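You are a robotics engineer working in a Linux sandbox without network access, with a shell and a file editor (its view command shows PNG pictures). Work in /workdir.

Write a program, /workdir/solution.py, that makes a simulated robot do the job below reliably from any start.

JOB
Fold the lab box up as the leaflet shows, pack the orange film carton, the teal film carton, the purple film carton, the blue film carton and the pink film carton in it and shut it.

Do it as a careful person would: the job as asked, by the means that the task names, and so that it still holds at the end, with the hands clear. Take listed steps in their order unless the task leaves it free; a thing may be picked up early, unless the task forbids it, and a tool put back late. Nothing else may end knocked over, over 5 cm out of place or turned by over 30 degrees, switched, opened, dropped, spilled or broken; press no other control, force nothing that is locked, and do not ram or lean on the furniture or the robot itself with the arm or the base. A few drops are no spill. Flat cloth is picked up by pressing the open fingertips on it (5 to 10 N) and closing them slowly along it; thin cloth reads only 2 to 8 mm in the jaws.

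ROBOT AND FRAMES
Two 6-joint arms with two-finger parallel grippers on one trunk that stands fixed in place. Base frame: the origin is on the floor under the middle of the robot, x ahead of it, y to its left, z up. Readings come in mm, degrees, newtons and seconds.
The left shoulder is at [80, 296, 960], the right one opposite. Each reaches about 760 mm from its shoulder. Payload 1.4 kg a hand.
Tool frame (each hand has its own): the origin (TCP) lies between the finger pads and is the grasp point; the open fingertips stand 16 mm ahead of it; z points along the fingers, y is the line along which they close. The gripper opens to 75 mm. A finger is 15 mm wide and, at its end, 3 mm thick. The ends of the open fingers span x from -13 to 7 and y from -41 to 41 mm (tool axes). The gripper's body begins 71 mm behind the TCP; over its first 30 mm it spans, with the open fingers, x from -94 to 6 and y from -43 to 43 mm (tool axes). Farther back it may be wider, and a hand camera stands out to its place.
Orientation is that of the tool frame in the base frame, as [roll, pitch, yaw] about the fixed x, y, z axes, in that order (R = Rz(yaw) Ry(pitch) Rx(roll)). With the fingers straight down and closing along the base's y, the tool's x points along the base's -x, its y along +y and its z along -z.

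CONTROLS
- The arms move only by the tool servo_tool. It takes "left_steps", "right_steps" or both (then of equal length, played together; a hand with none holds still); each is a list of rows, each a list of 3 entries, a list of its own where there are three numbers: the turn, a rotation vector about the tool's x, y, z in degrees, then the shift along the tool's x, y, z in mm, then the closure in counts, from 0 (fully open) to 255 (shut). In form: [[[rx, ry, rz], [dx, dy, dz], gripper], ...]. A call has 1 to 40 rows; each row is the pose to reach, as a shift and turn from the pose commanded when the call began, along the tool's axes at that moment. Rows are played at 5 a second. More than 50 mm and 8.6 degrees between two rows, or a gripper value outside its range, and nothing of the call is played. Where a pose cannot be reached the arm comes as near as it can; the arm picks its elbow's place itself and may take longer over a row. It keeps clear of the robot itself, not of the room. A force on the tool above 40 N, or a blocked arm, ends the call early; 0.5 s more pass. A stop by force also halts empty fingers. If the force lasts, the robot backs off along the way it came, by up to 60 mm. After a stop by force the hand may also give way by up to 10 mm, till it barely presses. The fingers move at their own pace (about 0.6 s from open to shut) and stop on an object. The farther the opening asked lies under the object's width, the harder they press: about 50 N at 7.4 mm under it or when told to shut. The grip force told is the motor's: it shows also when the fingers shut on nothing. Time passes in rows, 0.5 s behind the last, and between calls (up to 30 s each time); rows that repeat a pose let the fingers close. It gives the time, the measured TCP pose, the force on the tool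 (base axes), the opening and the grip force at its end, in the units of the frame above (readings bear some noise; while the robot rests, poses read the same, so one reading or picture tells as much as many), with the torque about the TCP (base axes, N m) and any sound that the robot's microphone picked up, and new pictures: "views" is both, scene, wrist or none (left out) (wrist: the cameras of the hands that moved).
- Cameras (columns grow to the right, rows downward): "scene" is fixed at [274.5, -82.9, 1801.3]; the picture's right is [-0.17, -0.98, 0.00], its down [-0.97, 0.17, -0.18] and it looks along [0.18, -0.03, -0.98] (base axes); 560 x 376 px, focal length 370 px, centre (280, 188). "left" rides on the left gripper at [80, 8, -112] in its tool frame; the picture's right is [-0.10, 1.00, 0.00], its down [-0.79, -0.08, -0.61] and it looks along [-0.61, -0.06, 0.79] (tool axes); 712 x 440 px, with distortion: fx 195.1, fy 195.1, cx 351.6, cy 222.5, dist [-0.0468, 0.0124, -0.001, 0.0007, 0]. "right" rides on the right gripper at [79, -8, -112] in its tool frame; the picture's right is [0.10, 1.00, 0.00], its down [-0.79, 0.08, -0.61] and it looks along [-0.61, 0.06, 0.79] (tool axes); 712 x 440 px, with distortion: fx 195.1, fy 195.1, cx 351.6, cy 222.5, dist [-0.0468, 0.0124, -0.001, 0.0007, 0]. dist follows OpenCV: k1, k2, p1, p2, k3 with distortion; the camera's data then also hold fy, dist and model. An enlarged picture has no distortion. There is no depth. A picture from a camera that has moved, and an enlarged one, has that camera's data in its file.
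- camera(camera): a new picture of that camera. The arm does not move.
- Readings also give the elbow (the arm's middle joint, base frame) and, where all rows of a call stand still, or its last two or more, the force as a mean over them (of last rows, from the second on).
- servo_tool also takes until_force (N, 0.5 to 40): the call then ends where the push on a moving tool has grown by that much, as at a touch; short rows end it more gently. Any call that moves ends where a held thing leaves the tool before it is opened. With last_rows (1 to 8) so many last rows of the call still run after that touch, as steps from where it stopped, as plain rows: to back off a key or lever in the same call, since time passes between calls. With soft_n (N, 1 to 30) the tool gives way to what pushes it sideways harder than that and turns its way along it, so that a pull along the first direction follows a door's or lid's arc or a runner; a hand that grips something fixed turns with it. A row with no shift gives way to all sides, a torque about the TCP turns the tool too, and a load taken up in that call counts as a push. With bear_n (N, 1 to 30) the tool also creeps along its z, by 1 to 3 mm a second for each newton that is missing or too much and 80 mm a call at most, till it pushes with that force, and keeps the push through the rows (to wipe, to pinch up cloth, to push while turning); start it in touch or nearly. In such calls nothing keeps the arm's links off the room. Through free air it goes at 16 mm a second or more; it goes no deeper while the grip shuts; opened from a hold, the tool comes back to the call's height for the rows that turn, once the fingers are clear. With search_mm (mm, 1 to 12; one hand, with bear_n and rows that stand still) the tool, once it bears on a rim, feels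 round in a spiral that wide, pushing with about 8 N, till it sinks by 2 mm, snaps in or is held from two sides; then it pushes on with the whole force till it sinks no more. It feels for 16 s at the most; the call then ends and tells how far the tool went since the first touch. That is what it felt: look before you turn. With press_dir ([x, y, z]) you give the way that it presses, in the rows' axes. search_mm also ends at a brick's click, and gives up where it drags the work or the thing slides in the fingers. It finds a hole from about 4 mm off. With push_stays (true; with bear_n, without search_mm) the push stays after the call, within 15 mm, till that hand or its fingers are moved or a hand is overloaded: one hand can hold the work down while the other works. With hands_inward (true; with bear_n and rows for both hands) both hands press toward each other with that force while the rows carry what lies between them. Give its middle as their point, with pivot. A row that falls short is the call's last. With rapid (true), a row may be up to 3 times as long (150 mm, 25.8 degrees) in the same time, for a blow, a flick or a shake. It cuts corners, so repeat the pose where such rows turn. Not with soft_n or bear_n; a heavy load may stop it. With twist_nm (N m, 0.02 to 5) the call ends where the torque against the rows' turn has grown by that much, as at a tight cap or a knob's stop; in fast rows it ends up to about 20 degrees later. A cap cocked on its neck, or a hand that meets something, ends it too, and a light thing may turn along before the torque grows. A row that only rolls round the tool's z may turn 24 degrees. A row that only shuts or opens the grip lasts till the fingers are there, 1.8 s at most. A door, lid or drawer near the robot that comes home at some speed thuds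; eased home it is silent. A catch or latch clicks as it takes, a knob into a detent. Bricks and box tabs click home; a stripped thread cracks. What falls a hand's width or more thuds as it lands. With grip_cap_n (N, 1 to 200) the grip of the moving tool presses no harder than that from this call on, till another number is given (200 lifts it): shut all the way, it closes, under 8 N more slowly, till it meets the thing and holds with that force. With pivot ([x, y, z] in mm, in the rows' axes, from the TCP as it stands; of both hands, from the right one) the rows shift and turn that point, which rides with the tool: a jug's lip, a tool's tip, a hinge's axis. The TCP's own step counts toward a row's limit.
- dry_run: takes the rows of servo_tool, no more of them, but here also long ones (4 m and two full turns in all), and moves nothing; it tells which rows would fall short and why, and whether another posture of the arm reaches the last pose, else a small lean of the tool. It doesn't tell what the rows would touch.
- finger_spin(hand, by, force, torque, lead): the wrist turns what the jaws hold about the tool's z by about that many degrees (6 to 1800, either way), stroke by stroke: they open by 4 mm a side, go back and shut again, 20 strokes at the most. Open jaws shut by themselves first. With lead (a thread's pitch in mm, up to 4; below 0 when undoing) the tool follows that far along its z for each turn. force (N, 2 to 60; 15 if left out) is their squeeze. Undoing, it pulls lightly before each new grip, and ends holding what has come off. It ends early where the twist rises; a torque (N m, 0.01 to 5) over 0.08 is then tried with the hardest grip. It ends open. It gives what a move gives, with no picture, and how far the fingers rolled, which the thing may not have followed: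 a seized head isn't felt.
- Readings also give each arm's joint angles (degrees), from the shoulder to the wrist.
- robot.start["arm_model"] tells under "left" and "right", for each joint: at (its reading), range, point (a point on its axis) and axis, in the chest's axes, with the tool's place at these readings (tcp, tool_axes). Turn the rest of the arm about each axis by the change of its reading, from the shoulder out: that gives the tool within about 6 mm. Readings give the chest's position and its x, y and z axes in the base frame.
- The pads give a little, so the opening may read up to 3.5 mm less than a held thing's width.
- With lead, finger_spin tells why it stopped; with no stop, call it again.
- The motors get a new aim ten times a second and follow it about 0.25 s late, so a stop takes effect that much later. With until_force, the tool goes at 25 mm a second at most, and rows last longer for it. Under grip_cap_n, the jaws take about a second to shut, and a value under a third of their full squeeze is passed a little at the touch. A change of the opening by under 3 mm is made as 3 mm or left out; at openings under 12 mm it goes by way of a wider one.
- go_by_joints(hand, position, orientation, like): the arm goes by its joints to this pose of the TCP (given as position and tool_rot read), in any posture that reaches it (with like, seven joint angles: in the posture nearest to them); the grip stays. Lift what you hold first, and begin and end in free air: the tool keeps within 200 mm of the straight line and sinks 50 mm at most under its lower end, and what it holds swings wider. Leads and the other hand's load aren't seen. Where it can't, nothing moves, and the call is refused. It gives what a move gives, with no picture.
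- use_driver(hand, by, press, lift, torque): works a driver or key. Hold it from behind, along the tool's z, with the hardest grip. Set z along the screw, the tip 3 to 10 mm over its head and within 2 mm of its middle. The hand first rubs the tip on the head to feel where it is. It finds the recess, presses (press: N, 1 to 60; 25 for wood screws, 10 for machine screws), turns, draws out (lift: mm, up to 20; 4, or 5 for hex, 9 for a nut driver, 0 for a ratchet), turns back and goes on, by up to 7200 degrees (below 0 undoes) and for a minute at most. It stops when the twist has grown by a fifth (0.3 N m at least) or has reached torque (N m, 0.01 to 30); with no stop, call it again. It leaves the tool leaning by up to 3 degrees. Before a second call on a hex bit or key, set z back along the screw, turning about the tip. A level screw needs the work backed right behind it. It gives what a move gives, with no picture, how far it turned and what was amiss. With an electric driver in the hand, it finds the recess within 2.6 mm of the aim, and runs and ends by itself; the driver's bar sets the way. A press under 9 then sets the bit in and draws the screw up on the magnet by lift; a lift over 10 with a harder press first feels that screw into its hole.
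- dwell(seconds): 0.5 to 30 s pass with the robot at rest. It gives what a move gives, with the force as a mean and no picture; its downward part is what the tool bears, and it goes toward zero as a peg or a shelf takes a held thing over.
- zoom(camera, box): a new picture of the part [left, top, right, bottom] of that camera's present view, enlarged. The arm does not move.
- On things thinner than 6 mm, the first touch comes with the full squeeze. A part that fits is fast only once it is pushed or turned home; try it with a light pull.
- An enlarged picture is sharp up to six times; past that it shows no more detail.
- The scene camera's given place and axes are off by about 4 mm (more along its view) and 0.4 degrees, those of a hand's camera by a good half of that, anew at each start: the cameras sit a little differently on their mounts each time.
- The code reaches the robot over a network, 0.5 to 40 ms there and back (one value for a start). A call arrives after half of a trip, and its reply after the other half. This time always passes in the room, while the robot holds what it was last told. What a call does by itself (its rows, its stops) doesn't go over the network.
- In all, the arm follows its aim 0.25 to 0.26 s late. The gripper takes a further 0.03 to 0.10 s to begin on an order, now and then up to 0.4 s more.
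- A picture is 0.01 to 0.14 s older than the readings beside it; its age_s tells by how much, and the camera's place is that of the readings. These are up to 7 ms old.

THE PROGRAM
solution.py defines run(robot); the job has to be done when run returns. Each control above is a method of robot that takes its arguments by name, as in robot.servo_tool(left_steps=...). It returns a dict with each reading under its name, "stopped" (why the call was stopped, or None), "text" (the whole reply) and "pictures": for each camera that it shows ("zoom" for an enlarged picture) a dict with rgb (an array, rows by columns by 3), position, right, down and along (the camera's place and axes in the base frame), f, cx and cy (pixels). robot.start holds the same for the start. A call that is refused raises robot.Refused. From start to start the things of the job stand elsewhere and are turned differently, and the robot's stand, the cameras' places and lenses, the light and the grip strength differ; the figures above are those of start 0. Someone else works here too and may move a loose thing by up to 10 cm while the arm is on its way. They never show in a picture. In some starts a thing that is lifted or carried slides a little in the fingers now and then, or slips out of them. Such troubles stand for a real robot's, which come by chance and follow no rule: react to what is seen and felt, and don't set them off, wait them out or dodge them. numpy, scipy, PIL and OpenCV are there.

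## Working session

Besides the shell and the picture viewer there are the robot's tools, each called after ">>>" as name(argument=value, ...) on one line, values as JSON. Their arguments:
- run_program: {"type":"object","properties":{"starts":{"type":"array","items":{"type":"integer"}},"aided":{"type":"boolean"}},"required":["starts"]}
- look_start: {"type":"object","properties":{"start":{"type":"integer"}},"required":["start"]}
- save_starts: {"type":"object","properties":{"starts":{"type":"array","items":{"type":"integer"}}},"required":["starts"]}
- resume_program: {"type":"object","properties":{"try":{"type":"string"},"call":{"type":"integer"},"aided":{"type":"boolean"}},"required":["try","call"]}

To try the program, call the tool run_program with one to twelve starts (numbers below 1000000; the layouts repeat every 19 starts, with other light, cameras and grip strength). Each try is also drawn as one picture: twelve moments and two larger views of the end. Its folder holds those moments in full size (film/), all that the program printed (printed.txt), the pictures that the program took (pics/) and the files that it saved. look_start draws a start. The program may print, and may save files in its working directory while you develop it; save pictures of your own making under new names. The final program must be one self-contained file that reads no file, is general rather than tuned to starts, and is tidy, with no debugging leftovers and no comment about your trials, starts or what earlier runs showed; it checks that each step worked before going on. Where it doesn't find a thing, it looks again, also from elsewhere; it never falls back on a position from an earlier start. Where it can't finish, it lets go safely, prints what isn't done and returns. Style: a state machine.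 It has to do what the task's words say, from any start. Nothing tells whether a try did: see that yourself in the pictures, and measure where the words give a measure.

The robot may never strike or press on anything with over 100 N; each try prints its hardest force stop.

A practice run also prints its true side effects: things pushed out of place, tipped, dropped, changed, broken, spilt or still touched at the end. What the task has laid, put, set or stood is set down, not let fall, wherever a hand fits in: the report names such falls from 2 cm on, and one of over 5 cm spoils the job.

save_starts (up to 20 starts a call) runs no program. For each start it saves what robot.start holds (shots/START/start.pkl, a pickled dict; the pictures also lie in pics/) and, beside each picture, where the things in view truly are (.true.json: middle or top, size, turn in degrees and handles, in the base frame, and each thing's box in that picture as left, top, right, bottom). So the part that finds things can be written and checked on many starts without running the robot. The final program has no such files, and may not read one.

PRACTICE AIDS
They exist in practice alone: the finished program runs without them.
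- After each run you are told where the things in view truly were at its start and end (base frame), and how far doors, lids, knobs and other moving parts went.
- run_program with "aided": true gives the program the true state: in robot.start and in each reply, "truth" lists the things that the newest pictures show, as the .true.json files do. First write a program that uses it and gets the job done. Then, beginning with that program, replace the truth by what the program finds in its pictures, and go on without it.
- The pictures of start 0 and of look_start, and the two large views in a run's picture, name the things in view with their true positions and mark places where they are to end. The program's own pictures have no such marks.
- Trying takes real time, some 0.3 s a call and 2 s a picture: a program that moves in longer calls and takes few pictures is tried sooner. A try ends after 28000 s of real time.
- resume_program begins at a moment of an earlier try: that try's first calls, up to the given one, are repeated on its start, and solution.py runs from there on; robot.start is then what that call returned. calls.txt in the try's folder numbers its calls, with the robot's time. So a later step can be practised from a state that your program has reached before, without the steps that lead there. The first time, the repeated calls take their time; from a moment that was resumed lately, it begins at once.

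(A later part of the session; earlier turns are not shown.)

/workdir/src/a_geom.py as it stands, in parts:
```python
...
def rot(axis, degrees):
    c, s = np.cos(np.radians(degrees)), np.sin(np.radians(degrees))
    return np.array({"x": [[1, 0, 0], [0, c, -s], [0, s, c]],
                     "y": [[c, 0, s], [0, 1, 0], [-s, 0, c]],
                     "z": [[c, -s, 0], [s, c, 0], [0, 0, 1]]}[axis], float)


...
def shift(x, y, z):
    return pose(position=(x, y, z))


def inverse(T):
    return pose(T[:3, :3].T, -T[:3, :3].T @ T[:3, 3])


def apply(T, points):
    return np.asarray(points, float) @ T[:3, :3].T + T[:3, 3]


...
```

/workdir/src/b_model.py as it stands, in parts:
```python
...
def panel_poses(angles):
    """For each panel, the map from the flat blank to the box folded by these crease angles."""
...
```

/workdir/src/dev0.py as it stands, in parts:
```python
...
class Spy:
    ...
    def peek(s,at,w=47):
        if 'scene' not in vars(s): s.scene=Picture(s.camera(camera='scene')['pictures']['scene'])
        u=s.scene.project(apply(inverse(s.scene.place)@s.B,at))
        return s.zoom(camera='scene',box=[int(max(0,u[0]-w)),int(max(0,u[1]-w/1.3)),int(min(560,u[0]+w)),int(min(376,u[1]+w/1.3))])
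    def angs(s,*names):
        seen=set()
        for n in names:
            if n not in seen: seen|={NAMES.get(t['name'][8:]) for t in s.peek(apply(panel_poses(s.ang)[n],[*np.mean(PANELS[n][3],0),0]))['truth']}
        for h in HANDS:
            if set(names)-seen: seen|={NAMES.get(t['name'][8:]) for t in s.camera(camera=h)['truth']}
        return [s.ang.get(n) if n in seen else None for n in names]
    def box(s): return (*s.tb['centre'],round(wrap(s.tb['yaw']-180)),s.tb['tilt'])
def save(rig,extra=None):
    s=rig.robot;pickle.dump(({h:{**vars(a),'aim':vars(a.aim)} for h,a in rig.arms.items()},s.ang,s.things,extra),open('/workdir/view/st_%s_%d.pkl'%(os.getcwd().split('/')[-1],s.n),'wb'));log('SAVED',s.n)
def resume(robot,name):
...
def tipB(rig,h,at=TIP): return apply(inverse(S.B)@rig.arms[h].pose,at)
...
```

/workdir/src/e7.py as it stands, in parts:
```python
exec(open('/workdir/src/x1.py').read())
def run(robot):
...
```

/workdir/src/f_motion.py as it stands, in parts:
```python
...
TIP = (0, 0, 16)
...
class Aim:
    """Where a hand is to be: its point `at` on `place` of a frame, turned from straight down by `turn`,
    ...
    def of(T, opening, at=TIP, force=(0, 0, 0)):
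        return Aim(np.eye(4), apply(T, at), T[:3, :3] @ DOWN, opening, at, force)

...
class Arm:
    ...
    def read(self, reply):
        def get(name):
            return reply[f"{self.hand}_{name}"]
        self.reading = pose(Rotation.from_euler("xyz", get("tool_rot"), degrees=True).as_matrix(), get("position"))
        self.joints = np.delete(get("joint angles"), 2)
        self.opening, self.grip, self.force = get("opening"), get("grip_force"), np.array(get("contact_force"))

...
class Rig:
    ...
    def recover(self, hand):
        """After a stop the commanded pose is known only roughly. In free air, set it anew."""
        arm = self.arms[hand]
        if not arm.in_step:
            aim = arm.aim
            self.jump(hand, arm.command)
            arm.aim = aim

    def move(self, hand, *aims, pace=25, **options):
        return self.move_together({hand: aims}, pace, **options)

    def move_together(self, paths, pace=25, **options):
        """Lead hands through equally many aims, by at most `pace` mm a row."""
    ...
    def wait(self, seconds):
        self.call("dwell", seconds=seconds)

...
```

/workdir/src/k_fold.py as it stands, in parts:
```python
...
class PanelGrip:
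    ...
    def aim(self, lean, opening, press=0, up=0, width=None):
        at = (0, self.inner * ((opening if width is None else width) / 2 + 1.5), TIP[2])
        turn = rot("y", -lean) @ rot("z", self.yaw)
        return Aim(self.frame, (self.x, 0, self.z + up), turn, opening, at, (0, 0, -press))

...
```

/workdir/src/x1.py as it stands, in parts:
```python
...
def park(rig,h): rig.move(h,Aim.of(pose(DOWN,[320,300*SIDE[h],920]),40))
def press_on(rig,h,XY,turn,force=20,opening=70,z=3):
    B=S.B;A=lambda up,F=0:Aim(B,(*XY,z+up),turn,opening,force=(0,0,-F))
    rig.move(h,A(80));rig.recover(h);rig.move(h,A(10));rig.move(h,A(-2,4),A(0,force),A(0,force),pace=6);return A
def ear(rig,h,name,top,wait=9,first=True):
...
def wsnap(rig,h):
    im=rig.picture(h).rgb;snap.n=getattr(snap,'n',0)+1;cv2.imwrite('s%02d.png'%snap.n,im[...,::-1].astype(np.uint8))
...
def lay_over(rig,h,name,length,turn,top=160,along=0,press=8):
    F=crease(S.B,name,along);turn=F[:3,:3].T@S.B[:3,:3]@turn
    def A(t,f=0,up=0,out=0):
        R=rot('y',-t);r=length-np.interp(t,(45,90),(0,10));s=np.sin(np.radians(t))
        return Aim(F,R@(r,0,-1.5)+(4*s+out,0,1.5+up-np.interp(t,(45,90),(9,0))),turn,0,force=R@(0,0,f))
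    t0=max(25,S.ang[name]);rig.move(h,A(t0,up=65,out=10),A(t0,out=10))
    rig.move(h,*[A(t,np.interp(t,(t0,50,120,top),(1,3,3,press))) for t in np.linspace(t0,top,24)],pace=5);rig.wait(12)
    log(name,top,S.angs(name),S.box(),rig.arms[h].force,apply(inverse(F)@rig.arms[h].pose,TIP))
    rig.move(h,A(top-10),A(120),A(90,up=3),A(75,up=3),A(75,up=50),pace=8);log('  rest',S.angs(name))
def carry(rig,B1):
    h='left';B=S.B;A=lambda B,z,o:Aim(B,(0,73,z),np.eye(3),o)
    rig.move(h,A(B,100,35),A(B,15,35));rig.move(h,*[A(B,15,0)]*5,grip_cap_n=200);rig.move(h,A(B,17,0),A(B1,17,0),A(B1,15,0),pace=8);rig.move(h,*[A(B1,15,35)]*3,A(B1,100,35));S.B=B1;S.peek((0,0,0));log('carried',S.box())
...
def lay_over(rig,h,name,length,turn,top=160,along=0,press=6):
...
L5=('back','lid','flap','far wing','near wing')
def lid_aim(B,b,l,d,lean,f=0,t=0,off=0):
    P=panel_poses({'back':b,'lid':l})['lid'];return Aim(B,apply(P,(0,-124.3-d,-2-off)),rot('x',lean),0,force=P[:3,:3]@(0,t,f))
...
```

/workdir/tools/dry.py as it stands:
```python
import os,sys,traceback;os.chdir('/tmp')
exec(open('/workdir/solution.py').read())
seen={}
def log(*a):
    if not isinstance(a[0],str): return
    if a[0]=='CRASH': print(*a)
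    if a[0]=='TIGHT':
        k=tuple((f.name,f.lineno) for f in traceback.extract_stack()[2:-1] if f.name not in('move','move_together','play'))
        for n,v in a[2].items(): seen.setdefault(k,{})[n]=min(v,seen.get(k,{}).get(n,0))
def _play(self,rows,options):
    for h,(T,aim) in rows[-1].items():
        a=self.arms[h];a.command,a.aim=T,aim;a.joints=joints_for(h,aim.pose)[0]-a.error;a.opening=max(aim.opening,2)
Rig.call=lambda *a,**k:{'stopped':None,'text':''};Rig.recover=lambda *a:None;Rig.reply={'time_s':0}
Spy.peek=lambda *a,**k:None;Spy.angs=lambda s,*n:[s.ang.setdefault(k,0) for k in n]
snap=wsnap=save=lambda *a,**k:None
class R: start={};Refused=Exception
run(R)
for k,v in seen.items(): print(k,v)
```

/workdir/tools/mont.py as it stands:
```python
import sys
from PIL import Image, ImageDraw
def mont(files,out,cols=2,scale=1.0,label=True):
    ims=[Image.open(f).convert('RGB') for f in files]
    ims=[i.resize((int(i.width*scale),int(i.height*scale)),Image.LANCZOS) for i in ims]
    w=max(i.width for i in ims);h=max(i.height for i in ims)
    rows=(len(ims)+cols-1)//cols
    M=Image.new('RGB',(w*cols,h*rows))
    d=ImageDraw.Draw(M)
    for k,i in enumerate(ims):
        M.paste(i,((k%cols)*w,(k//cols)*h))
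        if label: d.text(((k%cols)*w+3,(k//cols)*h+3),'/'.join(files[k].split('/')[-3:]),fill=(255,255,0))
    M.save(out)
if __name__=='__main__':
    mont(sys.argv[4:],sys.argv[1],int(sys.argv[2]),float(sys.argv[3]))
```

```bash
cd /workdir && cat > src/e8.py <<'E'
exec(open('/workdir/src/x1.py').read())
def run(robot):
    rig=resume(robot,'063_start5_598');l=rig.arms['left'];h='right';a=rig.arms[h]
    def lift(): rig.move('left',Aim.of(l.aim.pose,0),Aim.of(shift(0,0,80)@l.aim.pose,0))
    lift();press_on(rig,'left',(35,15),rot('x',-38)@rot('z',-45),opening=0,force=28);S.peek((0,0,0));B=S.B
    def rep(t): log(t,S.angs('back','lid'),tipB(rig,h),a.force,S.box())
    def W(b,t,o,up=0,f=0):
        P=panel_poses({'back':b,'lid':t-b});return Aim(B@P['lid'],(-76,-185,15+up),rot('x',48)@rot('z',90),o,force=rot('x',t-b)@(0,0,f))
    rig.move(h,W(0,0,24,60));rig.recover(h);rig.move(h,W(0,0,24),pace=10);rig.move(h,*[W(0,0,0)]*4)
    rig.move(h,*[W(0,t,0) for t in range(10,61,10)],pace=8);rig.wait(4);rep('lid')
    for b in range(15,91,15):
        rig.move(h,W(b,60,0,f=5),pace=5);rep((b,apply(inverse(B)@a.aim.pose,TIP)))
    rig.wait(10);rep('held');wsnap(rig,'left');save(rig)
E
./mk e8 && python3 tools/dry.py
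```

```text
(no output)
```

>>> resume_program(try="063_start5", call=598, aided=true)

```text
start 5: the program ran to its end; ended at 1126 s after 45 calls; force stops 0; side effects: lab box is still touched; lab box right dust is still touched; lab box roll is still touched; picture: runs/064_start5/film.png
truly, at the start (base frame, mm): lab box middle [328.0, 95.0, 741.0], turned 176.0 degrees; orange film carton middle [562.0, 38.0, 754.0], turned 94.0 degrees; lab box inside top [328.0, 93.0, 743.0], turned 176.0 degrees; teal film carton middle [519.0, -58.0, 754.0], turned 64.0 degrees; purple film carton middle [525.0, 155.0, 754.0], turned 114.0 degrees; blue film carton middle [514.0, -151.0, 758.0], turned -91.0 degrees; pink film carton middle [354.0, -290.0, 758.0], turned -5.0 degrees; lab box front wall middle [336.0, 196.0, 741.0], turned to -0.0 degrees (shut 90.0, open 0.0); lab box wall top middle [338.0, 223.0, 741.0], turned to -0.0 degrees (shut 90.0, open 0.0); lab box inner wall middle [340.0, 250.0, 741.0], turned to 0.0 degrees (shut 90.0, open 0.0); lab box left front ear middle [441.0, 190.0, 741.0], turned to -0.0 degrees (shut 90.0, open 0.0); lab box left side middle [434.0, 87.0, 741.0], turned to -0.0 degrees (shut 90.0, open 0.0); lab box right front ear middle [230.0, 205.0, 741.0], turned to -0.0 degrees (shut 90.0, open 0.0); lab box right side middle [223.0, 103.0, 741.0], turned to -0.0 degrees (shut 90.0, open 0.0); lab box lid flap middle [307.0, -191.0, 741.0], turned to 0.0 degrees (shut 90.0, open 0.0); lab box lid middle [314.0, -101.0, 741.0], turned to 0.0 degrees (shut 90.0, open 0.0)
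truly, at the end (base frame, mm): lab box middle [369.0, 70.0, 742.0], turned 179.0 degrees; orange film carton middle [562.0, 38.0, 754.0], turned 94.0 degrees; lab box inside top [369.0, 68.0, 743.0], turned 179.0 degrees; teal film carton middle [519.0, -58.0, 754.0], turned 64.0 degrees; purple film carton middle [525.0, 155.0, 754.0], turned 114.0 degrees; blue film carton middle [523.0, -149.0, 758.0], turned -84.0 degrees; pink film carton middle [358.0, -312.0, 758.0], turned 3.0 degrees; lab box right lid wing middle [291.0, -37.0, 862.0], turned to 89.8 degrees (shut 90.0, open 0.0); lab box inner wall middle [370.0, 140.0, 765.0], turned to 85.0 degrees (shut 90.0, open 0.0); lab box front wall middle [370.0, 147.0, 766.0], turned to 89.4 degrees (shut 90.0, open 0.0); lab box left side middle [451.0, 69.0, 766.0], turned to 89.8 degrees (shut 90.0, open 0.0); lab box wall top middle [370.0, 144.0, 789.0], turned to 95.1 degrees (shut 90.0, open 0.0); lab box lid middle [368.0, -53.0, 851.0], turned to -15.5 degrees (shut 90.0, open 0.0); lab box lid flap middle [367.0, -68.0, 919.0], turned to 103.3 degrees (shut 90.0, open 0.0); lab box left back ear middle [423.0, -1.0, 766.0], turned to 96.8 degrees (shut 90.0, open 0.0); lab box right back ear middle [314.0, 0.0, 766.0], turned to 94.6 degrees (shut 90.0, open 0.0)
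truly, parts that move: lab box front wall turns from 90 (shut) to 0 (open) degrees: -0 at the start, -0 to 89.5 on the way, 89.4 at the end; lab box wall top turns from 90 (shut) to 0 (open) degrees: -0 at the start, -0 to 95.2 on the way, 95.1 at the end; lab box inner wall turns from 90 (shut) to 0 (open) degrees: 0 at the start, 0 to 88.5 on the way, 85 at the end; lab box left front ear turns from 90 (shut) to 0 (open) degrees: -0 at the start, -0 to -0 on the way, -0 at the end; lab box left side turns from 90 (shut) to 0 (open) degrees: -0 at the start, -0 to 89.8 on the way, 89.8 at the end; lab box right front ear turns from 90 (shut) to 0 (open) degrees: -0 at the start, -0 to 89.6 on the way, 89.6 at the end; lab box right side turns from 90 (shut) to 0 (open) degrees: -0 at the start, -0 to 89.8 on the way, 89.8 at the end; lab box lid flap turns from 90 (shut) to 0 (open) degrees: 0 at the start, 0 to 103.4 on the way, 103.3 at the end
```

```bash
cd /workdir && ./lg
```

```text
== runs/064_start5
lid [None, 57.4] [ -77.9 -142.5   64.2] [-2.2 -3.8  1.4] (369.0, 67.0, 742.0, 0, 0)
(15, array([ -76. , -141.3,   73.2])) [None, 46.7] [ -77.1 -140.5   76.4] [ 1.  -0.5 -3.4] (369.0, 67.0, 742.0, 0, 0)
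(30, array([ -76. , -136.6,   84.7])) [None, 34.9] [ -76.9 -137.    86.7] [ 0.8 -1.5 -4.8] (369.0, 68.0, 742.0, 0, 1)
(45, array([ -76. , -129. ,   94.6])) [None, 19.4] [ -77.6 -128.8   96.8] [-3.7 -6.5 -2.8] (370.0, 68.0, 742.0, 0, 1)
(60, array([ -76. , -119.1,  102.2])) [None, 9.7] [ -77.8 -121.4  102.8] [-2.6 -8.8 -2.2] (370.0, 68.0, 742.0, 0, 1)
(75, array([ -76. , -107.5,  107. ])) [None, -4.5] [ -77.8 -110.2  109.1] [-3.4 -9.5 -1.8] (369.0, 68.0, 742.0, 0, 1)
(90, array([-76. , -95.2, 108.6])) [None, -15.0] [ -77.  -101.6  110.7] [-1.7 -7.7  0.2] (369.0, 69.0, 742.0, -1, 0)
held [None, -15.5] [ -77.4 -101.4  110.2] [-2.  -7.1  0.7] (369.0, 70.0, 742.0, -1, 0)
SAVED 643
```

```bash
cd /workdir && cat > src/e8.py <<'E'
exec(open('/workdir/src/x1.py').read())
def run(robot):
    rig=resume(robot,'064_start5_643');l=rig.arms['left'];h='right';a=rig.arms[h];B=S.B
    def lift(): rig.move('left',Aim.of(l.aim.pose,0),Aim.of(shift(0,0,80)@l.aim.pose,0))
    def rep(t): log(t,S.angs(*L5),tipB(rig,h),a.force,S.box())
    def W(b,t,o,up=0,f=0):
        P=panel_poses({'back':b,'lid':t-b});return Aim(B@P['lid'],(-76,-185,15+up),rot('x',48)@rot('z',90),o,force=rot('x',t-b)@(0,0,f))
    rig.move(h,W(70,60,0),W(45,60,0),pace=6);lift();park(rig,'left')
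    rig.move(h,*[W(45,60,24)]*3,W(45,60,24,40),pace=10);rep('free')
    T=a.aim.pose;rig.move(h,Aim.of(shift(-35,0,0)@T,24),Aim(B,(-110,-230,140),rot('x',10)@rot('z',60),0),Aim(B,(0,-260,110),rot('x',45),0));rep('rest');B=S.B
    L=lambda Y,z,f=0:Aim(B,(0,Y,z),rot('x',-35),0,force=(0,-f,0))
    rig.move('left',L(105,80),L(100,38),L(82,38));save(rig)
    rig.move(h,lid_aim(B,35,20,55,55,off=15))
    for b,ll,lean,f,t in ((45,28,55,0,0),(60,37,50,1,0),(80,45,40,2,-1),(90,52,35,4,-2),(90,62,30,4,-2),(90,72,25,4,-1),(90,80,20,4,0),(90,90,15,5,0)):
        rig.move(h,lid_aim(B,b,ll,55,lean,f,t),pace=4);rep((b,ll))
        if ll>50: wsnap(rig,'left')
    rig.move(h,lid_aim(B,90,90,55,15,12),pace=3);rig.wait(10);rep('press');wsnap(rig,'left');save(rig)
    rig.move(h,lid_aim(B,90,90,55,15),lid_aim(B,90,90,55,15,off=10),pace=5);rep('off')
    rig.move(h,lid_aim(B,90,60,55,25,off=10),lid_aim(B,60,30,55,45,off=10),pace=5);rig.wait(3);rep('off');wsnap(rig,'left')
E
./mk e8 && python3 tools/dry.py
```

```text
(no output)
```

>>> resume_program(try="064_start5", call=643, aided=true)

```text
start 5: the program ran to its end; ended at 1182 s after 70 calls; force stops 0; side effects: lab box front is still touched; lab box lid is still touched; picture: runs/065_start5/film.png
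truly, at the start (base frame, mm): lab box middle [328.0, 95.0, 741.0], turned 176.0 degrees; orange film carton middle [562.0, 38.0, 754.0], turned 94.0 degrees; lab box inside top [328.0, 93.0, 743.0], turned 176.0 degrees; teal film carton middle [519.0, -58.0, 754.0], turned 64.0 degrees; purple film carton middle [525.0, 155.0, 754.0], turned 114.0 degrees; blue film carton middle [514.0, -151.0, 758.0], turned -91.0 degrees; pink film carton middle [354.0, -290.0, 758.0], turned -5.0 degrees; lab box front wall middle [336.0, 196.0, 741.0], turned to -0.0 degrees (shut 90.0, open 0.0); lab box wall top middle [338.0, 223.0, 741.0], turned to -0.0 degrees (shut 90.0, open 0.0); lab box inner wall middle [340.0, 250.0, 741.0], turned to 0.0 degrees (shut 90.0, open 0.0); lab box left front ear middle [441.0, 190.0, 741.0], turned to -0.0 degrees (shut 90.0, open 0.0); lab box left side middle [434.0, 87.0, 741.0], turned to -0.0 degrees (shut 90.0, open 0.0); lab box right front ear middle [230.0, 205.0, 741.0], turned to -0.0 degrees (shut 90.0, open 0.0); lab box right side middle [223.0, 103.0, 741.0], turned to -0.0 degrees (shut 90.0, open 0.0); lab box lid flap middle [307.0, -191.0, 741.0], turned to 0.0 degrees (shut 90.0, open 0.0); lab box lid middle [314.0, -101.0, 741.0], turned to 0.0 degrees (shut 90.0, open 0.0)
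truly, at the end (base frame, mm): lab box middle [371.0, 77.0, 746.0], turned -180.0 degrees; orange film carton middle [562.0, 38.0, 754.0], turned 94.0 degrees; lab box inside top [371.0, 75.0, 747.0], turned -180.0 degrees; teal film carton middle [519.0, -58.0, 754.0], turned 64.0 degrees; purple film carton middle [525.0, 155.0, 754.0], turned 114.0 degrees; blue film carton middle [523.0, -149.0, 758.0], turned -84.0 degrees; pink film carton middle [358.0, -312.0, 758.0], turned 3.0 degrees; lab box lid middle [372.0, -48.0, 859.0], turned to 3.9 degrees (shut 90.0, open 0.0); lab box wall top middle [371.0, 153.0, 789.0], turned to 93.9 degrees (shut 90.0, open 0.0); lab box front wall middle [371.0, 155.0, 766.0], turned to 89.4 degrees (shut 90.0, open 0.0); lab box inner wall middle [371.0, 148.0, 766.0], turned to 85.3 degrees (shut 90.0, open 0.0); lab box right front ear middle [319.0, 151.0, 766.0], turned to 89.6 degrees (shut 90.0, open 0.0); lab box right lid wing middle [295.0, -33.0, 869.0], turned to 90.1 degrees (shut 90.0, open 0.0); lab box lid flap middle [372.0, -56.0, 928.0], turned to 103.3 degrees (shut 90.0, open 0.0); lab box back wall middle [372.0, -10.0, 772.0], turned to 60.5 degrees (shut 90.0, open 0.0); lab box left lid wing middle [448.0, -32.0, 869.0], turned to 93.9 degrees (shut 90.0, open 0.0)
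truly, parts that move: lab box front wall turns from 90 (shut) to 0 (open) degrees: -0 at the start, -0 to 90.5 on the way, 89.4 at the end; lab box wall top turns from 90 (shut) to 0 (open) degrees: -0 at the start, -0 to 95.2 on the way, 93.9 at the end; lab box inner wall turns from 90 (shut) to 0 (open) degrees: 0 at the start, 0 to 86.5 on the way, 85.3 at the end; lab box left front ear turns from 90 (shut) to 0 (open) degrees: -0 at the start, -0 to 90 on the way, 90 at the end; lab box left side turns from 90 (shut) to 0 (open) degrees: -0 at the start, -0 to 89.8 on the way, 89.8 at the end; lab box right front ear turns from 90 (shut) to 0 (open) degrees: -0 at the start, -0 to 90 on the way, 89.6 at the end; lab box right side turns from 90 (shut) to 0 (open) degrees: -0 at the start, -0 to 89.8 on the way, 89.8 at the end; lab box lid flap turns from 90 (shut) to 0 (open) degrees: 0 at the start, 0 to 103.3 on the way, 103.3 at the end
```

```bash
cd /workdir && ./lg; python3 tools/mont.py view/m.png 3 0.6 runs/065_start5/s0[1-9].png
```

```text
== runs/065_start5
free [33.2, -1.3, 103.3, 94.0, 90.2] [-76.5 -91.3 116.9] [-2.9 -4.6  0.1] (370.0, 70.0, 741.0, -1, 0)
rest [33.2, -1.3, 103.3, 94.0, 90.2] [  -0.5 -265.2  106.8] [-3.8  1.1  1. ] (370.0, 70.0, 741.0, -1, 0)
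SAVED 654
(45, 28) [53.2, 4.4, 103.3, 94.0, 90.1] [  -6.8 -138.9   85.1] [ 0.8 -1.6 -2.7] (372.0, 78.0, 742.0, 1, 0)
(60, 37) [65.0, 7.7, 103.3, 94.0, 90.1] [  -3.3 -101.6   96.4] [ 0.7 -0.7 -3.3] (371.0, 76.0, 749.0, -1, 6)
(80, 45) [88.7, 2.8, None, 94.0, 90.1] [ -3.1 -54.1 101. ] [-2.9 -3.8  0.8] (372.0, 72.0, 770.0, 0, 22)
(90, 52) [90.8, 2.8, None, None, 90.1] [ -3.  -58.3  87.7] [ -4.1 -10.3   3.6] (374.0, 87.0, 762.0, 0, 16)
(90, 62) [90.8, 2.8, None, None, 90.1] [ -4.9 -66.1  70.1] [-4.2 -8.9  3. ] (374.0, 90.0, 753.0, -1, 9)
(90, 72) [90.8, 3.4, None, 93.9, 90.1] [ -4.9 -72.9  53.6] [-5.  -9.2  0.8] (372.0, 92.0, 745.0, -2, 2)
(90, 80) [90.8, 10.8, None, 93.9, 90.1] [ -5.8 -75.1  47.2] [-3.9 -9.5  2.1] (372.0, 93.0, 741.0, -2, 0)
(90, 90) [90.8, 15.8, None, 93.9, 90.1] [ -5.8 -75.8  46.7] [-4.3 -8.4  6.5] (372.0, 93.0, 742.0, -2, 0)
press [90.8, 15.9, None, 93.9, 90.1] [ -6.5 -75.8  46.4] [ 0.2 -4.7  8. ] (372.0, 93.0, 741.0, -2, 0)
SAVED 704
off [90.8, 14.5, None, 93.9, 90.1] [ -4.8 -74.8  52. ] [-0.2 -6.  -2.1] (372.0, 93.0, 743.0, -2, 1)
off [60.5, 3.9, 103.3, 93.9, 90.1] [  -2.  -122.7   94.1] [ 4.6  1.2 -2.1] (371.0, 77.0, 746.0, 0, 3)
```

View /workdir/view/m.png

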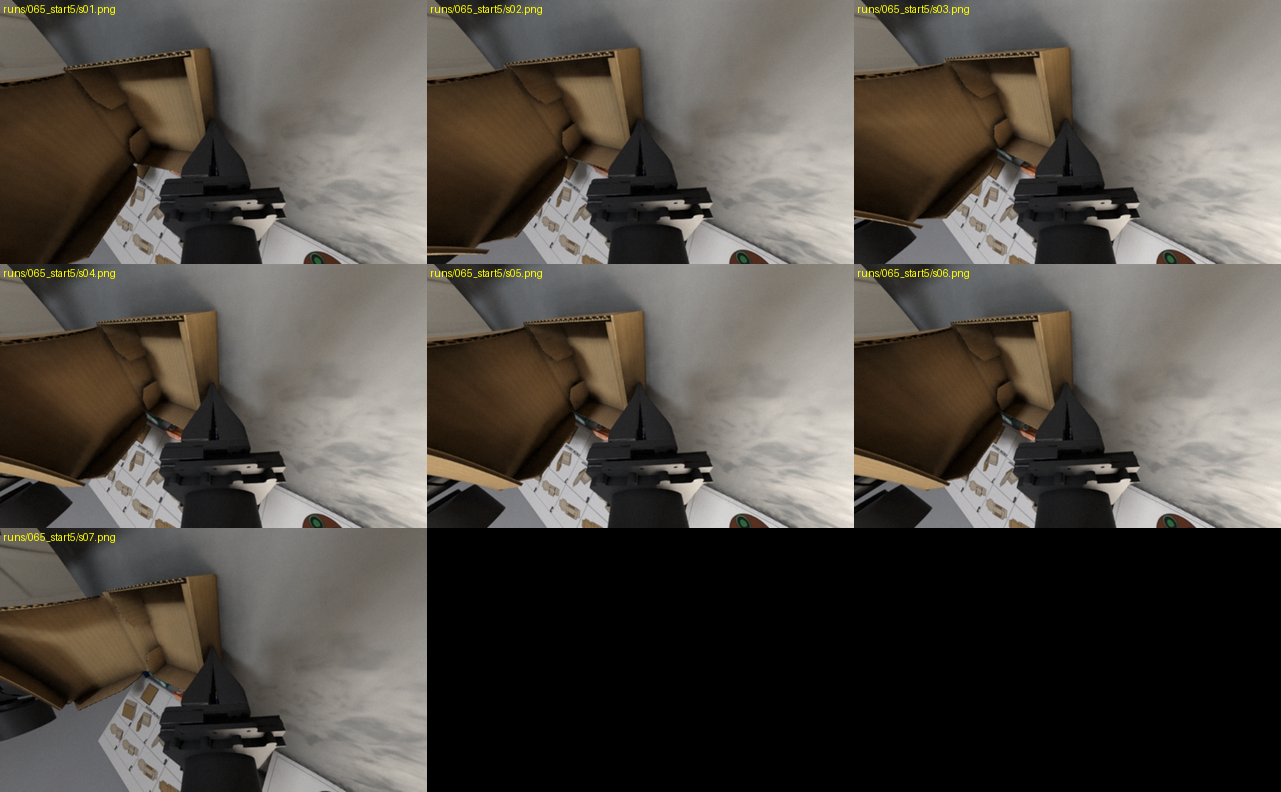

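```bash
cd /workdir && cat > src/e8.py <<'E'
exec(open('/workdir/src/x1.py').read())
def run(robot):
    rig=resume(robot,'065_start5_654');l=rig.arms['left'];h='right';a=rig.arms[h];B=S.B
    def rep(t): log(t,S.angs(*L5),tipB(rig,h),a.force,S.box(),tipB(rig,'left'))
    L=lambda Y,z,f=0,fy=0:Aim(B,(0,Y,z),rot('x',-30),0,force=(0,-fy,-f))
    rig.move('left',L(100,38),L(95,70),L(75,62),pace=8);rig.move('left',L(75,48,4),L(75,50,18),pace=5);rep('hold');wsnap(rig,'left')
    rig.move(h,lid_aim(B,35,0,70,55,off=15))
    for b,ll,lean,f,t in ((55,8,55,0,0),(80,18,45,1,0),(90,30,40,2,-1),(90,45,35,3,-2),(90,55,35,3,-2),(90,64,30,3,-2),(90,72,25,4,-1),(90,80,20,4,0),(90,90,15,5,0)):
        rig.move(h,lid_aim(B,b,ll,70,lean,f,t),pace=4);rep((b,ll))
        if ll>50: wsnap(rig,'left')
    rig.move(h,lid_aim(B,90,90,70,15,12),pace=3);rig.wait(10);rep('press');wsnap(rig,'left');save(rig)
    rig.move(h,lid_aim(B,90,90,70,15),lid_aim(B,90,90,70,15,off=10),pace=5);rep('off')
    rig.move(h,lid_aim(B,90,60,70,25,off=10),lid_aim(B,60,30,70,45,off=10),pace=5);rig.wait(3);rep('off');wsnap(rig,'left')
E
./mk e8 && python3 tools/dry.py
```

```text
(no output)
```

>>> resume_program(try="065_start5", call=654, aided=true)

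```text
start 5: the program ran to its end; ended at 1191 s after 46 calls; force stops 0; side effects: lab box roll is still touched; picture: runs/066_start5/film.png
truly, at the start (base frame, mm): lab box middle [328.0, 95.0, 741.0], turned 176.0 degrees; orange film carton middle [562.0, 38.0, 754.0], turned 94.0 degrees; lab box inside top [328.0, 93.0, 743.0], turned 176.0 degrees; teal film carton middle [519.0, -58.0, 754.0], turned 64.0 degrees; purple film carton middle [525.0, 155.0, 754.0], turned 114.0 degrees; blue film carton middle [514.0, -151.0, 758.0], turned -91.0 degrees; pink film carton middle [354.0, -290.0, 758.0], turned -5.0 degrees; lab box front wall middle [336.0, 196.0, 741.0], turned to -0.0 degrees (shut 90.0, open 0.0); lab box wall top middle [338.0, 223.0, 741.0], turned to -0.0 degrees (shut 90.0, open 0.0); lab box inner wall middle [340.0, 250.0, 741.0], turned to 0.0 degrees (shut 90.0, open 0.0); lab box left front ear middle [441.0, 190.0, 741.0], turned to -0.0 degrees (shut 90.0, open 0.0); lab box left side middle [434.0, 87.0, 741.0], turned to -0.0 degrees (shut 90.0, open 0.0); lab box right front ear middle [230.0, 205.0, 741.0], turned to -0.0 degrees (shut 90.0, open 0.0); lab box right side middle [223.0, 103.0, 741.0], turned to -0.0 degrees (shut 90.0, open 0.0); lab box lid flap middle [307.0, -191.0, 741.0], turned to 0.0 degrees (shut 90.0, open 0.0); lab box lid middle [314.0, -101.0, 741.0], turned to 0.0 degrees (shut 90.0, open 0.0)
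truly, at the end (base frame, mm): lab box middle [370.0, 71.0, 742.0], turned 179.0 degrees; orange film carton middle [562.0, 38.0, 754.0], turned 94.0 degrees; lab box inside top [370.0, 69.0, 743.0], turned 179.0 degrees; teal film carton middle [519.0, -58.0, 754.0], turned 64.0 degrees; purple film carton middle [525.0, 155.0, 754.0], turned 114.0 degrees; blue film carton middle [523.0, -149.0, 758.0], turned -84.0 degrees; pink film carton middle [358.0, -312.0, 758.0], turned 3.0 degrees; lab box wall top middle [370.0, 144.0, 789.0], turned to 94.0 degrees (shut 90.0, open 0.0); lab box front wall middle [371.0, 147.0, 766.0], turned to 89.4 degrees (shut 90.0, open 0.0); lab box inner wall middle [370.0, 140.0, 765.0], turned to 85.2 degrees (shut 90.0, open 0.0); lab box lid middle [369.0, -9.0, 846.0], turned to 58.7 degrees (shut 90.0, open 0.0); lab box right front ear middle [318.0, 145.0, 766.0], turned to 89.6 degrees (shut 90.0, open 0.0); lab box lid flap middle [369.0, 33.0, 902.0], turned to 103.0 degrees (shut 90.0, open 0.0); lab box right lid wing middle [292.0, 10.0, 843.0], turned to 90.2 degrees (shut 90.0, open 0.0); lab box left lid wing middle [445.0, 8.0, 843.0], turned to 93.9 degrees (shut 90.0, open 0.0); lab box back wall middle [368.0, -21.0, 761.0], turned to 52.8 degrees (shut 90.0, open 0.0)
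truly, parts that move: lab box front wall turns from 90 (shut) to 0 (open) degrees: -0 at the start, -0 to 90.4 on the way, 89.4 at the end; lab box wall top turns from 90 (shut) to 0 (open) degrees: -0 at the start, -0 to 95.1 on the way, 94 at the end; lab box inner wall turns from 90 (shut) to 0 (open) degrees: 0 at the start, 0 to 85.2 on the way, 85.2 at the end; lab box left front ear turns from 90 (shut) to 0 (open) degrees: -0 at the start, -0 to -0 on the way, -0 at the end; lab box left side turns from 90 (shut) to 0 (open) degrees: -0 at the start, -0 to 89.8 on the way, 89.8 at the end; lab box right front ear turns from 90 (shut) to 0 (open) degrees: -0 at the start, -0 to 89.9 on the way, 89.6 at the end; lab box right side turns from 90 (shut) to 0 (open) degrees: -0 at the start, -0 to 89.8 on the way, 89.8 at the end; lab box lid flap turns from 90 (shut) to 0 (open) degrees: 0 at the start, 0 to 103.3 on the way, 103 at the end
```

```bash
cd /workdir && ./lg; python3 tools/mont.py view/m.png 3 0.6 runs/066_start5/s0[1-9].png
```

```text
== runs/066_start5
hold [None, -1.3, 103.3, 94.0, 90.2] [   0.8 -263.   108.7] [-3.4  1.5  0.4] (370.0, 70.0, 741.0, -1, 0) [-2.7 76.7 47.3]
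(55, 8) [55.7, 5.9, 103.3, 94.0, 90.2] [   1.1 -140.5   98.6] [-0.3 -0.7 -3.6] (370.0, 71.0, 742.0, -1, 0) [-2.4 75.9 47.5]
(80, 18) [80.1, 16.4, 103.3, 94.0, 90.2] [  0.5 -78.3 118.7] [-3.6 -2.9  0.8] (370.0, 71.0, 742.0, -1, 0) [-2.3 76.2 47.3]
(90, 30) [90.7, 26.8, 103.3, 94.0, 90.2] [  0.9 -39.8 118.3] [-4.7 -3.7  0.5] (370.0, 71.0, 742.0, -1, 0) [-2.3 76.2 47.3]
(90, 45) [90.7, 41.4, 103.3, 94.0, 90.2] [  0.8 -21.2 108.6] [-4.9 -4.7  1.3] (370.0, 71.0, 743.0, -1, 1) [-2.3 76.2 47.3]
(90, 55) [90.7, 49.9, 103.3, 94.0, 90.2] [  0.6 -14.3  98.7] [-4.7 -5.9  0.9] (370.0, 71.0, 742.0, -1, 0) [-2.3 76.2 47.3]
(90, 64) [90.7, 58.8, 103.3, 94.0, 90.2] [ 0.1 -7.  88.8] [-4.6 -4.   1.2] (370.0, 71.0, 742.0, -1, 0) [-2.3 76.2 47.3]
(90, 72) [90.7, 68.7, 103.3, 94.0, 90.2] [-0.5 -2.  76.6] [-2.9 -3.1  1.7] (370.0, 71.0, 742.0, -1, 0) [-2.3 76.2 47.3]
(90, 80) [90.5, 78.2, 103.2, 94.0, 90.2] [ 0.9 -5.6 63.2] [-3.3 -3.2  1.7] (370.0, 71.0, 742.0, -1, 0) [-2.3 76.2 47.3]
(90, 90) [89.9, 92.8, 103.1, 94.0, 90.2] [-1.  -8.8 45.6] [-3.9 -4.1  2.7] (370.0, 71.0, 741.0, -1, 0) [-2.3 76.2 47.3]
press [88.2, 94.8, 103.0, None, 90.2] [ -0.4 -14.5  44.8] [-1.1 -0.3  3.7] (370.0, 71.0, 741.0, -1, 0) [-2.3 76.2 47.3]
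SAVED 694
off [87.7, 85.0, 103.0, 93.9, 90.2] [-1.1 -8.2 59.7] [-0.4 -0.5 -1.6] (370.0, 71.0, 742.0, -1, 0) [-2.3 76.2 47.3]
off [52.8, 58.7, 103.0, 93.9, 90.2] [   1.5 -116.7  110.6] [ 4.1  1.4 -2.2] (370.0, 71.0, 742.0, -1, 0) [-2.7 76.2 47.4]
```

View /workdir/view/m.png

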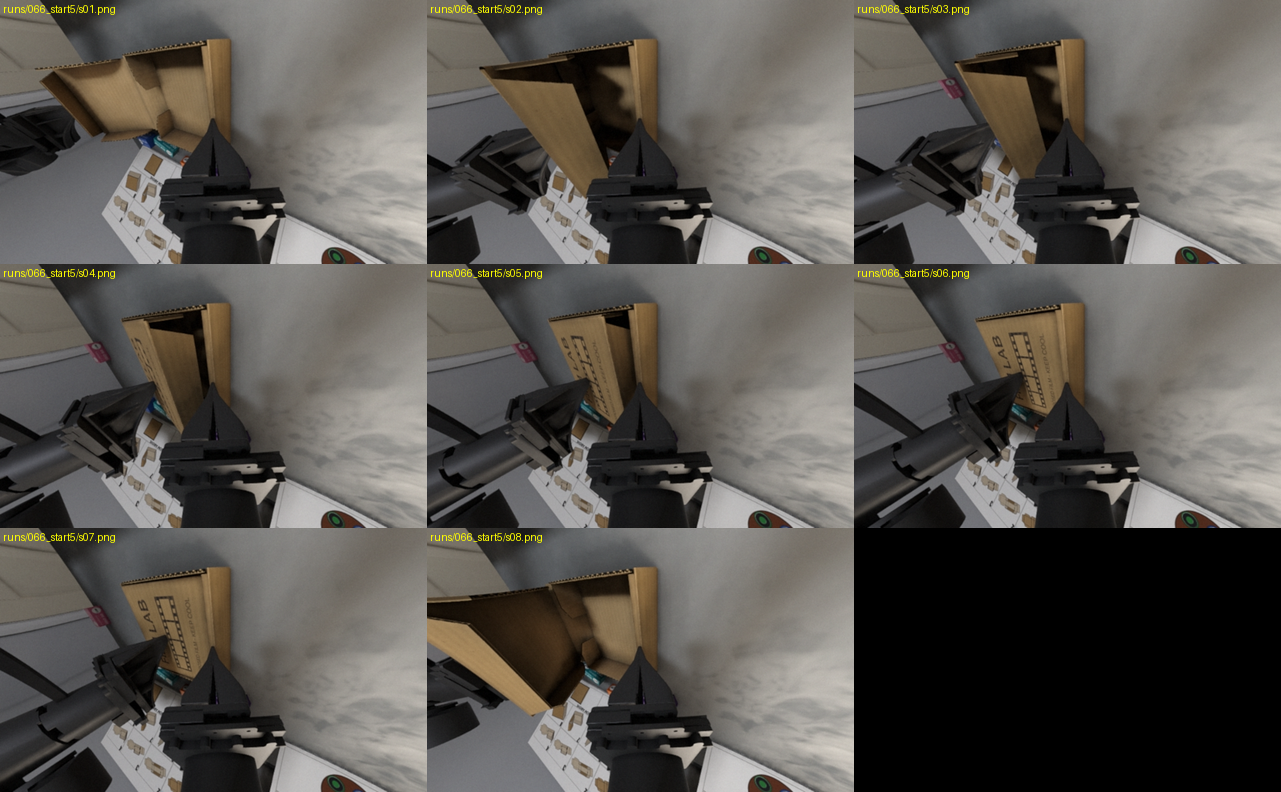

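```bash
cd /workdir && cat >> src/x1.py <<'E'
def lift(rig,h='left'): l=rig.arms[h];rig.move(h,Aim.of(l.aim.pose,0),Aim.of(shift(0,0,80)@l.aim.pose,0))
def back_wall(rig):
    h='right';a=rig.arms[h]
    press_on(rig,'left',(35,15),rot('x',-38)@rot('z',-45),opening=0,force=28);S.peek((0,0,0));B=S.B
    def rep(t): log(t,S.angs('back','lid'),tipB(rig,h),a.force,S.box())
    def W(b,t,o,up=0,f=0):
        P=panel_poses({'back':b,'lid':t-b});return Aim(B@P['lid'],(-76,-185,15+up),rot('x',48)@rot('z',90),o,force=rot('x',t-b)@(0,0,f))
    rig.move(h,W(0,0,24,60));rig.recover(h);rig.move(h,W(0,0,24),pace=10);rig.move(h,*[W(0,0,0)]*4)
    rig.move(h,*[W(0,t,0) for t in range(10,61,10)],pace=8)
    rig.move(h,*[W(b,60,0,f=5) for b in range(15,91,15)],pace=5);rig.wait(10);rep('held')
    rig.move(h,W(70,60,0),W(45,60,0),pace=6);lift(rig);park(rig,'left')
    rig.move(h,*[W(45,60,24)]*3,W(45,60,24,40),pace=10)
    T=a.aim.pose;rig.move(h,Aim.of(shift(-35,0,0)@T,24),Aim(B,(-110,-230,140),rot('x',10)@rot('z',60),0),Aim(B,(0,-280,140),rot('x',45),0));rep('rest')
def shut(rig,D=60):
    h='right';a=rig.arms[h];S.peek((0,0,0));B=S.B
    def rep(t): log(t,S.angs(*L5[:3]),tipB(rig,h,a.aim.at),a.force,S.box(),tipB(rig,'left'),rig.arms['left'].force)
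    L=lambda X,Y,z,f=0,fy=0,lean=35:Aim(B,(X,Y,z),rot('x',-lean),0,force=(0,-fy,-f))
    def R(b,l,lean,f=0,t=0,off=0,o=70):
        P=panel_poses({'back':b,'lid':l})['lid'];return Aim(B,apply(P,(0,-124.3-D,-1-off)),rot('x',lean),o,(0,o/2+1.5,16),force=P[:3,:3]@(0,t,f))
    rig.move('left',L(68,75,100),L(68,75,62));rig.move('left',L(68,75,48,4),L(68,75,50,18),pace=5);rep('hold')
    rig.move(h,Aim(B,(0,-270,60),rot('x',55),0),R(33,0,55,off=15,o=0))
    rig.move(h,R(55,8,55,o=0),R(80,18,50,1,o=0),R(90,30,50,2,-1,o=0),R(90,45,45,3,-2,o=0),pace=4);rep(45)
    rig.move(h,R(90,58,45,3,-2,o=0),R(90,68,45,3,-2,o=0),pace=4);rep(68);wsnap(rig,'left');save(rig)
    rig.move('left',L(68,75,50),L(68,85,62),L(68,115,80,lean=45),L(0,115,80,lean=45),pace=10);rep('front');wsnap(rig,'left')
    def F(l,f,N):
        P=panel_poses({'back':90,'lid':l,'flap':f})['flap'];return Aim(B,apply(P,(0,-267.6-22,-2)),rot('x',-45),0,force=P[:3,2]*N)
    rig.move('left',F(68,40,0),F(68,70,0),F(68,90,2),F(68,110,4),pace=3);rep('in');wsnap(rig,'left')
    rig.move_together({'left':[F(79,110,4)],h:[R(90,80,40,3,-2,o=0)]},pace=3);rep('down');wsnap(rig,'left')
    rig.move('left',L(0,100,80,lean=45),pace=6);rep('out')
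    rig.move(h,R(90,92,35,6,0,o=0),pace=3);rig.wait(10);rep('press')
    rig.move(h,R(90,90,35,o=0),R(90,90,35,off=60,o=0),pace=5);rig.wait(3);rep('off');rig.wait(30);rep('later');wsnap(rig,'left')
E
cat > src/e7.py <<'E'
exec(open('/workdir/src/x1.py').read())
def run(robot):
    rig=resume(robot,'058_start5_519');park(rig,'right');carry(rig,shift(325,70,740))
    press_on(rig,'left',(0,-150),rot('x',-35)@rot('z',-20),opening=0)
    lay_over(rig,'right','flap',39.1,rot('x',20)@rot('z',0),112,-10,press=4)
    lay_over(rig,'right','far wing',39.1,rot('x',20)@rot('z',-50),150,-215);park(rig,'right');lift(rig);carry(rig,shift(360,70,740))
    press_on(rig,'left',(0,-150),rot('x',-35)@rot('z',-20),opening=0)
    lay_over(rig,'right','near wing',39.1,rot('x',20)@rot('z',-60),152,-215)
    lift(rig);press_on(rig,'left',(35,15),rot('x',-35)@rot('z',-45),opening=0);h='right'
    rig.move(h,Aim(S.B,(-100,-130,110),rot('x',15)@rot('z',-65),0));ear(rig,h,'near back ear',144);park(rig,h);lift(rig);save(rig)
    back_wall(rig);save(rig)
    shut(rig)
E
sed -i "s/rig.move(h,A(top-10),A(120),A(90,up=3),A(75,up=3),A(75,up=50),pace=8);log('  rest',S.angs(name))/rig.move(h,A(top-10),A(top*.75),A(top*.6,up=3),A(top*.45,up=3),A(top*.3,up=15),A(top*.3,up=60),pace=8);log('  rest',S.angs(name))/" src/x1.py
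./mk e7 && python3 tools/dry.py
```

```text
(no output)
```

>>> resume_program(try="058_start5", call=519, aided=true)

```text
start 5: the program ran to its end; ended at 1184 s after 145 calls; force stops 0; side effects: lab box lid is still touched; lab box right dust is still touched; lab box front is still touched; picture: runs/067_start5/film.png
truly, at the start (base frame, mm): lab box middle [328.0, 95.0, 741.0], turned 176.0 degrees; orange film carton middle [562.0, 38.0, 754.0], turned 94.0 degrees; lab box inside top [328.0, 93.0, 743.0], turned 176.0 degrees; teal film carton middle [519.0, -58.0, 754.0], turned 64.0 degrees; purple film carton middle [525.0, 155.0, 754.0], turned 114.0 degrees; blue film carton middle [514.0, -151.0, 758.0], turned -91.0 degrees; pink film carton middle [354.0, -290.0, 758.0], turned -5.0 degrees; lab box front wall middle [336.0, 196.0, 741.0], turned to -0.0 degrees (shut 90.0, open 0.0); lab box wall top middle [338.0, 223.0, 741.0], turned to -0.0 degrees (shut 90.0, open 0.0); lab box inner wall middle [340.0, 250.0, 741.0], turned to 0.0 degrees (shut 90.0, open 0.0); lab box left front ear middle [441.0, 190.0, 741.0], turned to -0.0 degrees (shut 90.0, open 0.0); lab box left side middle [434.0, 87.0, 741.0], turned to -0.0 degrees (shut 90.0, open 0.0); lab box right front ear middle [230.0, 205.0, 741.0], turned to -0.0 degrees (shut 90.0, open 0.0); lab box right side middle [223.0, 103.0, 741.0], turned to -0.0 degrees (shut 90.0, open 0.0); lab box lid flap middle [307.0, -191.0, 741.0], turned to 0.0 degrees (shut 90.0, open 0.0); lab box lid middle [314.0, -101.0, 741.0], turned to 0.0 degrees (shut 90.0, open 0.0)
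truly, at the end (base frame, mm): lab box middle [311.0, 110.0, 818.0], turned -180.0 degrees; orange film carton middle [562.0, 38.0, 754.0], turned 94.0 degrees; lab box inside top [310.0, 109.0, 819.0], turned -180.0 degrees; teal film carton middle [519.0, -58.0, 754.0], turned 64.0 degrees; purple film carton middle [525.0, 155.0, 754.0], turned 114.0 degrees; blue film carton middle [523.0, -149.0, 758.0], turned -84.0 degrees; lab box front wall middle [314.0, 190.0, 815.0], turned to 89.4 degrees (shut 90.0, open 0.0); lab box inner wall middle [312.0, 183.0, 817.0], turned to 87.1 degrees (shut 90.0, open 0.0); lab box left back ear middle [315.0, 48.0, 891.0], turned to 85.8 degrees (shut 90.0, open 0.0); lab box wall top middle [297.0, 195.0, 831.0], turned to 92.0 degrees (shut 90.0, open 0.0); lab box left side middle [352.0, 118.0, 892.0], turned to 89.8 degrees (shut 90.0, open 0.0); lab box back wall middle [278.0, 26.0, 851.0], turned to 39.7 degrees (shut 90.0, open 0.0); lab box right back ear middle [239.0, 50.0, 812.0], turned to 91.2 degrees (shut 90.0, open 0.0); lab box right side middle [238.0, 118.0, 775.0], turned to 89.8 degrees (shut 90.0, open 0.0); lab box left lid wing middle [263.0, -8.0, 971.0], turned to 93.3 degrees (shut 90.0, open 0.0); lab box lid middle [218.0, -22.0, 909.0], turned to 0.2 degrees (shut 90.0, open 0.0)
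truly, parts that move: lab box front wall turns from 90 (shut) to 0 (open) degrees: -0 at the start, -0 to 90.5 on the way, 89.4 at the end; lab box wall top turns from 90 (shut) to 0 (open) degrees: -0 at the start, -0 to 95.2 on the way, 92 at the end; lab box inner wall turns from 90 (shut) to 0 (open) degrees: 0 at the start, 0 to 100 on the way, 87.1 at the end; lab box left front ear turns from 90 (shut) to 0 (open) degrees: -0 at the start, -0 to 89.7 on the way, 89.6 at the end; lab box left side turns from 90 (shut) to 0 (open) degrees: -0 at the start, -0 to 89.8 on the way, 89.8 at the end; lab box right front ear turns from 90 (shut) to 0 (open) degrees: -0 at the start, -0 to 90 on the way, 89.6 at the end; lab box right side turns from 90 (shut) to 0 (open) degrees: -0 at the start, -0 to 89.8 on the way, 89.8 at the end; lab box lid flap turns from 90 (shut) to 0 (open) degrees: 0 at the start, 0 to 104.9 on the way, 84.6 at the end
```

```bash
cd /workdir && ./lg; python3 tools/mont.py view/m.png 3 0.6 runs/067_start5/s0[3-9].png
```

```text
== runs/067_start5
carried (326.0, 73.0, 742.0, 0, 0)
flap [104.9] (328.0, 69.0, 742.0, 0, 0) [-2.9 -4.1  1. ] [-2.3  0.1 26.1]
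  rest [61.4]
far wing [36.4] (328.0, 69.0, 742.0, 0, 0) [ 5.3 -2.3 -1.3] [36.8 -0.4  6.3]
far wing [60.1] (328.0, 69.0, 742.0, 0, 0) [ 7.3 -1.7 -0.6] [25.4  0.2 18.2]
far wing [156.3] (328.0, 69.0, 742.0, 0, 0) [1.8 0.3 4. ] [-29.2  -3.5  10.2]
  rest [93.5]
carried (360.0, 72.0, 742.0, 0, 0)
near wing [152.5] (362.0, 68.0, 742.0, 0, 0) [-4.8  0.3  4.1] [-22.4   1.5  13.7]
  rest [91.1]
near back ear 144 [153.5, 89.4] (363.0, 68.0, 741.0, 0, 0) [ 3.   1.3 -1.5]
  rest [91.4, 89.4] (363.0, 68.0, 741.0, 0, 0)
SAVED 583
held [None, -15.2] [-76.9 -99.7 109.6] [-2.2 -9.4 -0.6] (363.0, 72.0, 742.0, -1, 0)
rest [32.7, -1.5] [  -0.3 -289.8  137. ] [-3.9  1.   0.4] (364.0, 72.0, 741.0, 0, 0)
SAVED 602
hold [None, -1.5, 61.3] [   0.4 -287.7  138.9] [-3.6  0.  -0.6] (364.0, 72.0, 742.0, 0, 0) [62.6 79.9 44.5] [-3.8  0.6 16.4]
45 [43.5, 0.5, None] [  6.2 -61.1  99.5] [-4.1 -3.4  1. ] (373.0, 104.0, 790.0, -18, 39) [16.2 85.4 -0.1] [0.6 0.1 3.8]
68 [56.1, 0.4, None] [  6.2 -66.6  69.2] [-3.3 -8.7  4.2] (372.0, 106.0, 777.0, -19, 28) [15.9 84.3 -0.9] [-0.2  1.9  4.2]
SAVED 621
front [52.4, 1.4, None] [  2.8 -64.8  68.7] [-3.  -3.6  1.6] (350.0, 115.0, 801.0, 9, 34) [21.1 80.4 65.1] [ 3.4  2.8 -1.3]
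in [57.4, 0.1, None] [ 27.7 -29.8  68.5] [-2.  -9.3  3.2] (336.0, 72.0, 817.0, 8, 43) [35.1 74.6 56.6] [ 0.3  9.1 -0.1]
down [67.7, 0.2, None] [ 34.3 -25.1  65.1] [-3.9 -9.2  4.7] (328.0, 70.0, 816.0, 7, 46) [39.3 72.3 37.3] [ 0.1  4.9 -0.7]
out [43.8, 0.4, None] [ 21.7 -44.7  58.2] [-2.2 -3.3  1.3] (332.0, 95.0, 818.0, 7, 44) [36.5 77.6 67. ] [ 0.7  0.5 -2.2]
press [39.4, 0.3, None] [ 31.9 -62.4  24. ] [-3.8 -3.8  1.3] (323.0, 98.0, 808.0, -1, 41) [33.6 78.5 68.3] [-0.5 -0.1 -2.6]
off [39.7, None, None] [ 53.2 -55.6 107.8] [ 0.3 -0.2 -2.1] (311.0, 110.0, 818.0, 0, 49) [47.2 66.2 68.5] [-0.2  0.1 -2.3]
later [39.7, None, None] [ 52.9 -55.9 107.7] [ 1.3 -0.4 -2.2] (311.0, 110.0, 818.0, 0, 49) [47.2 66.  68.7] [ 0.5 -0.2 -3. ]
```

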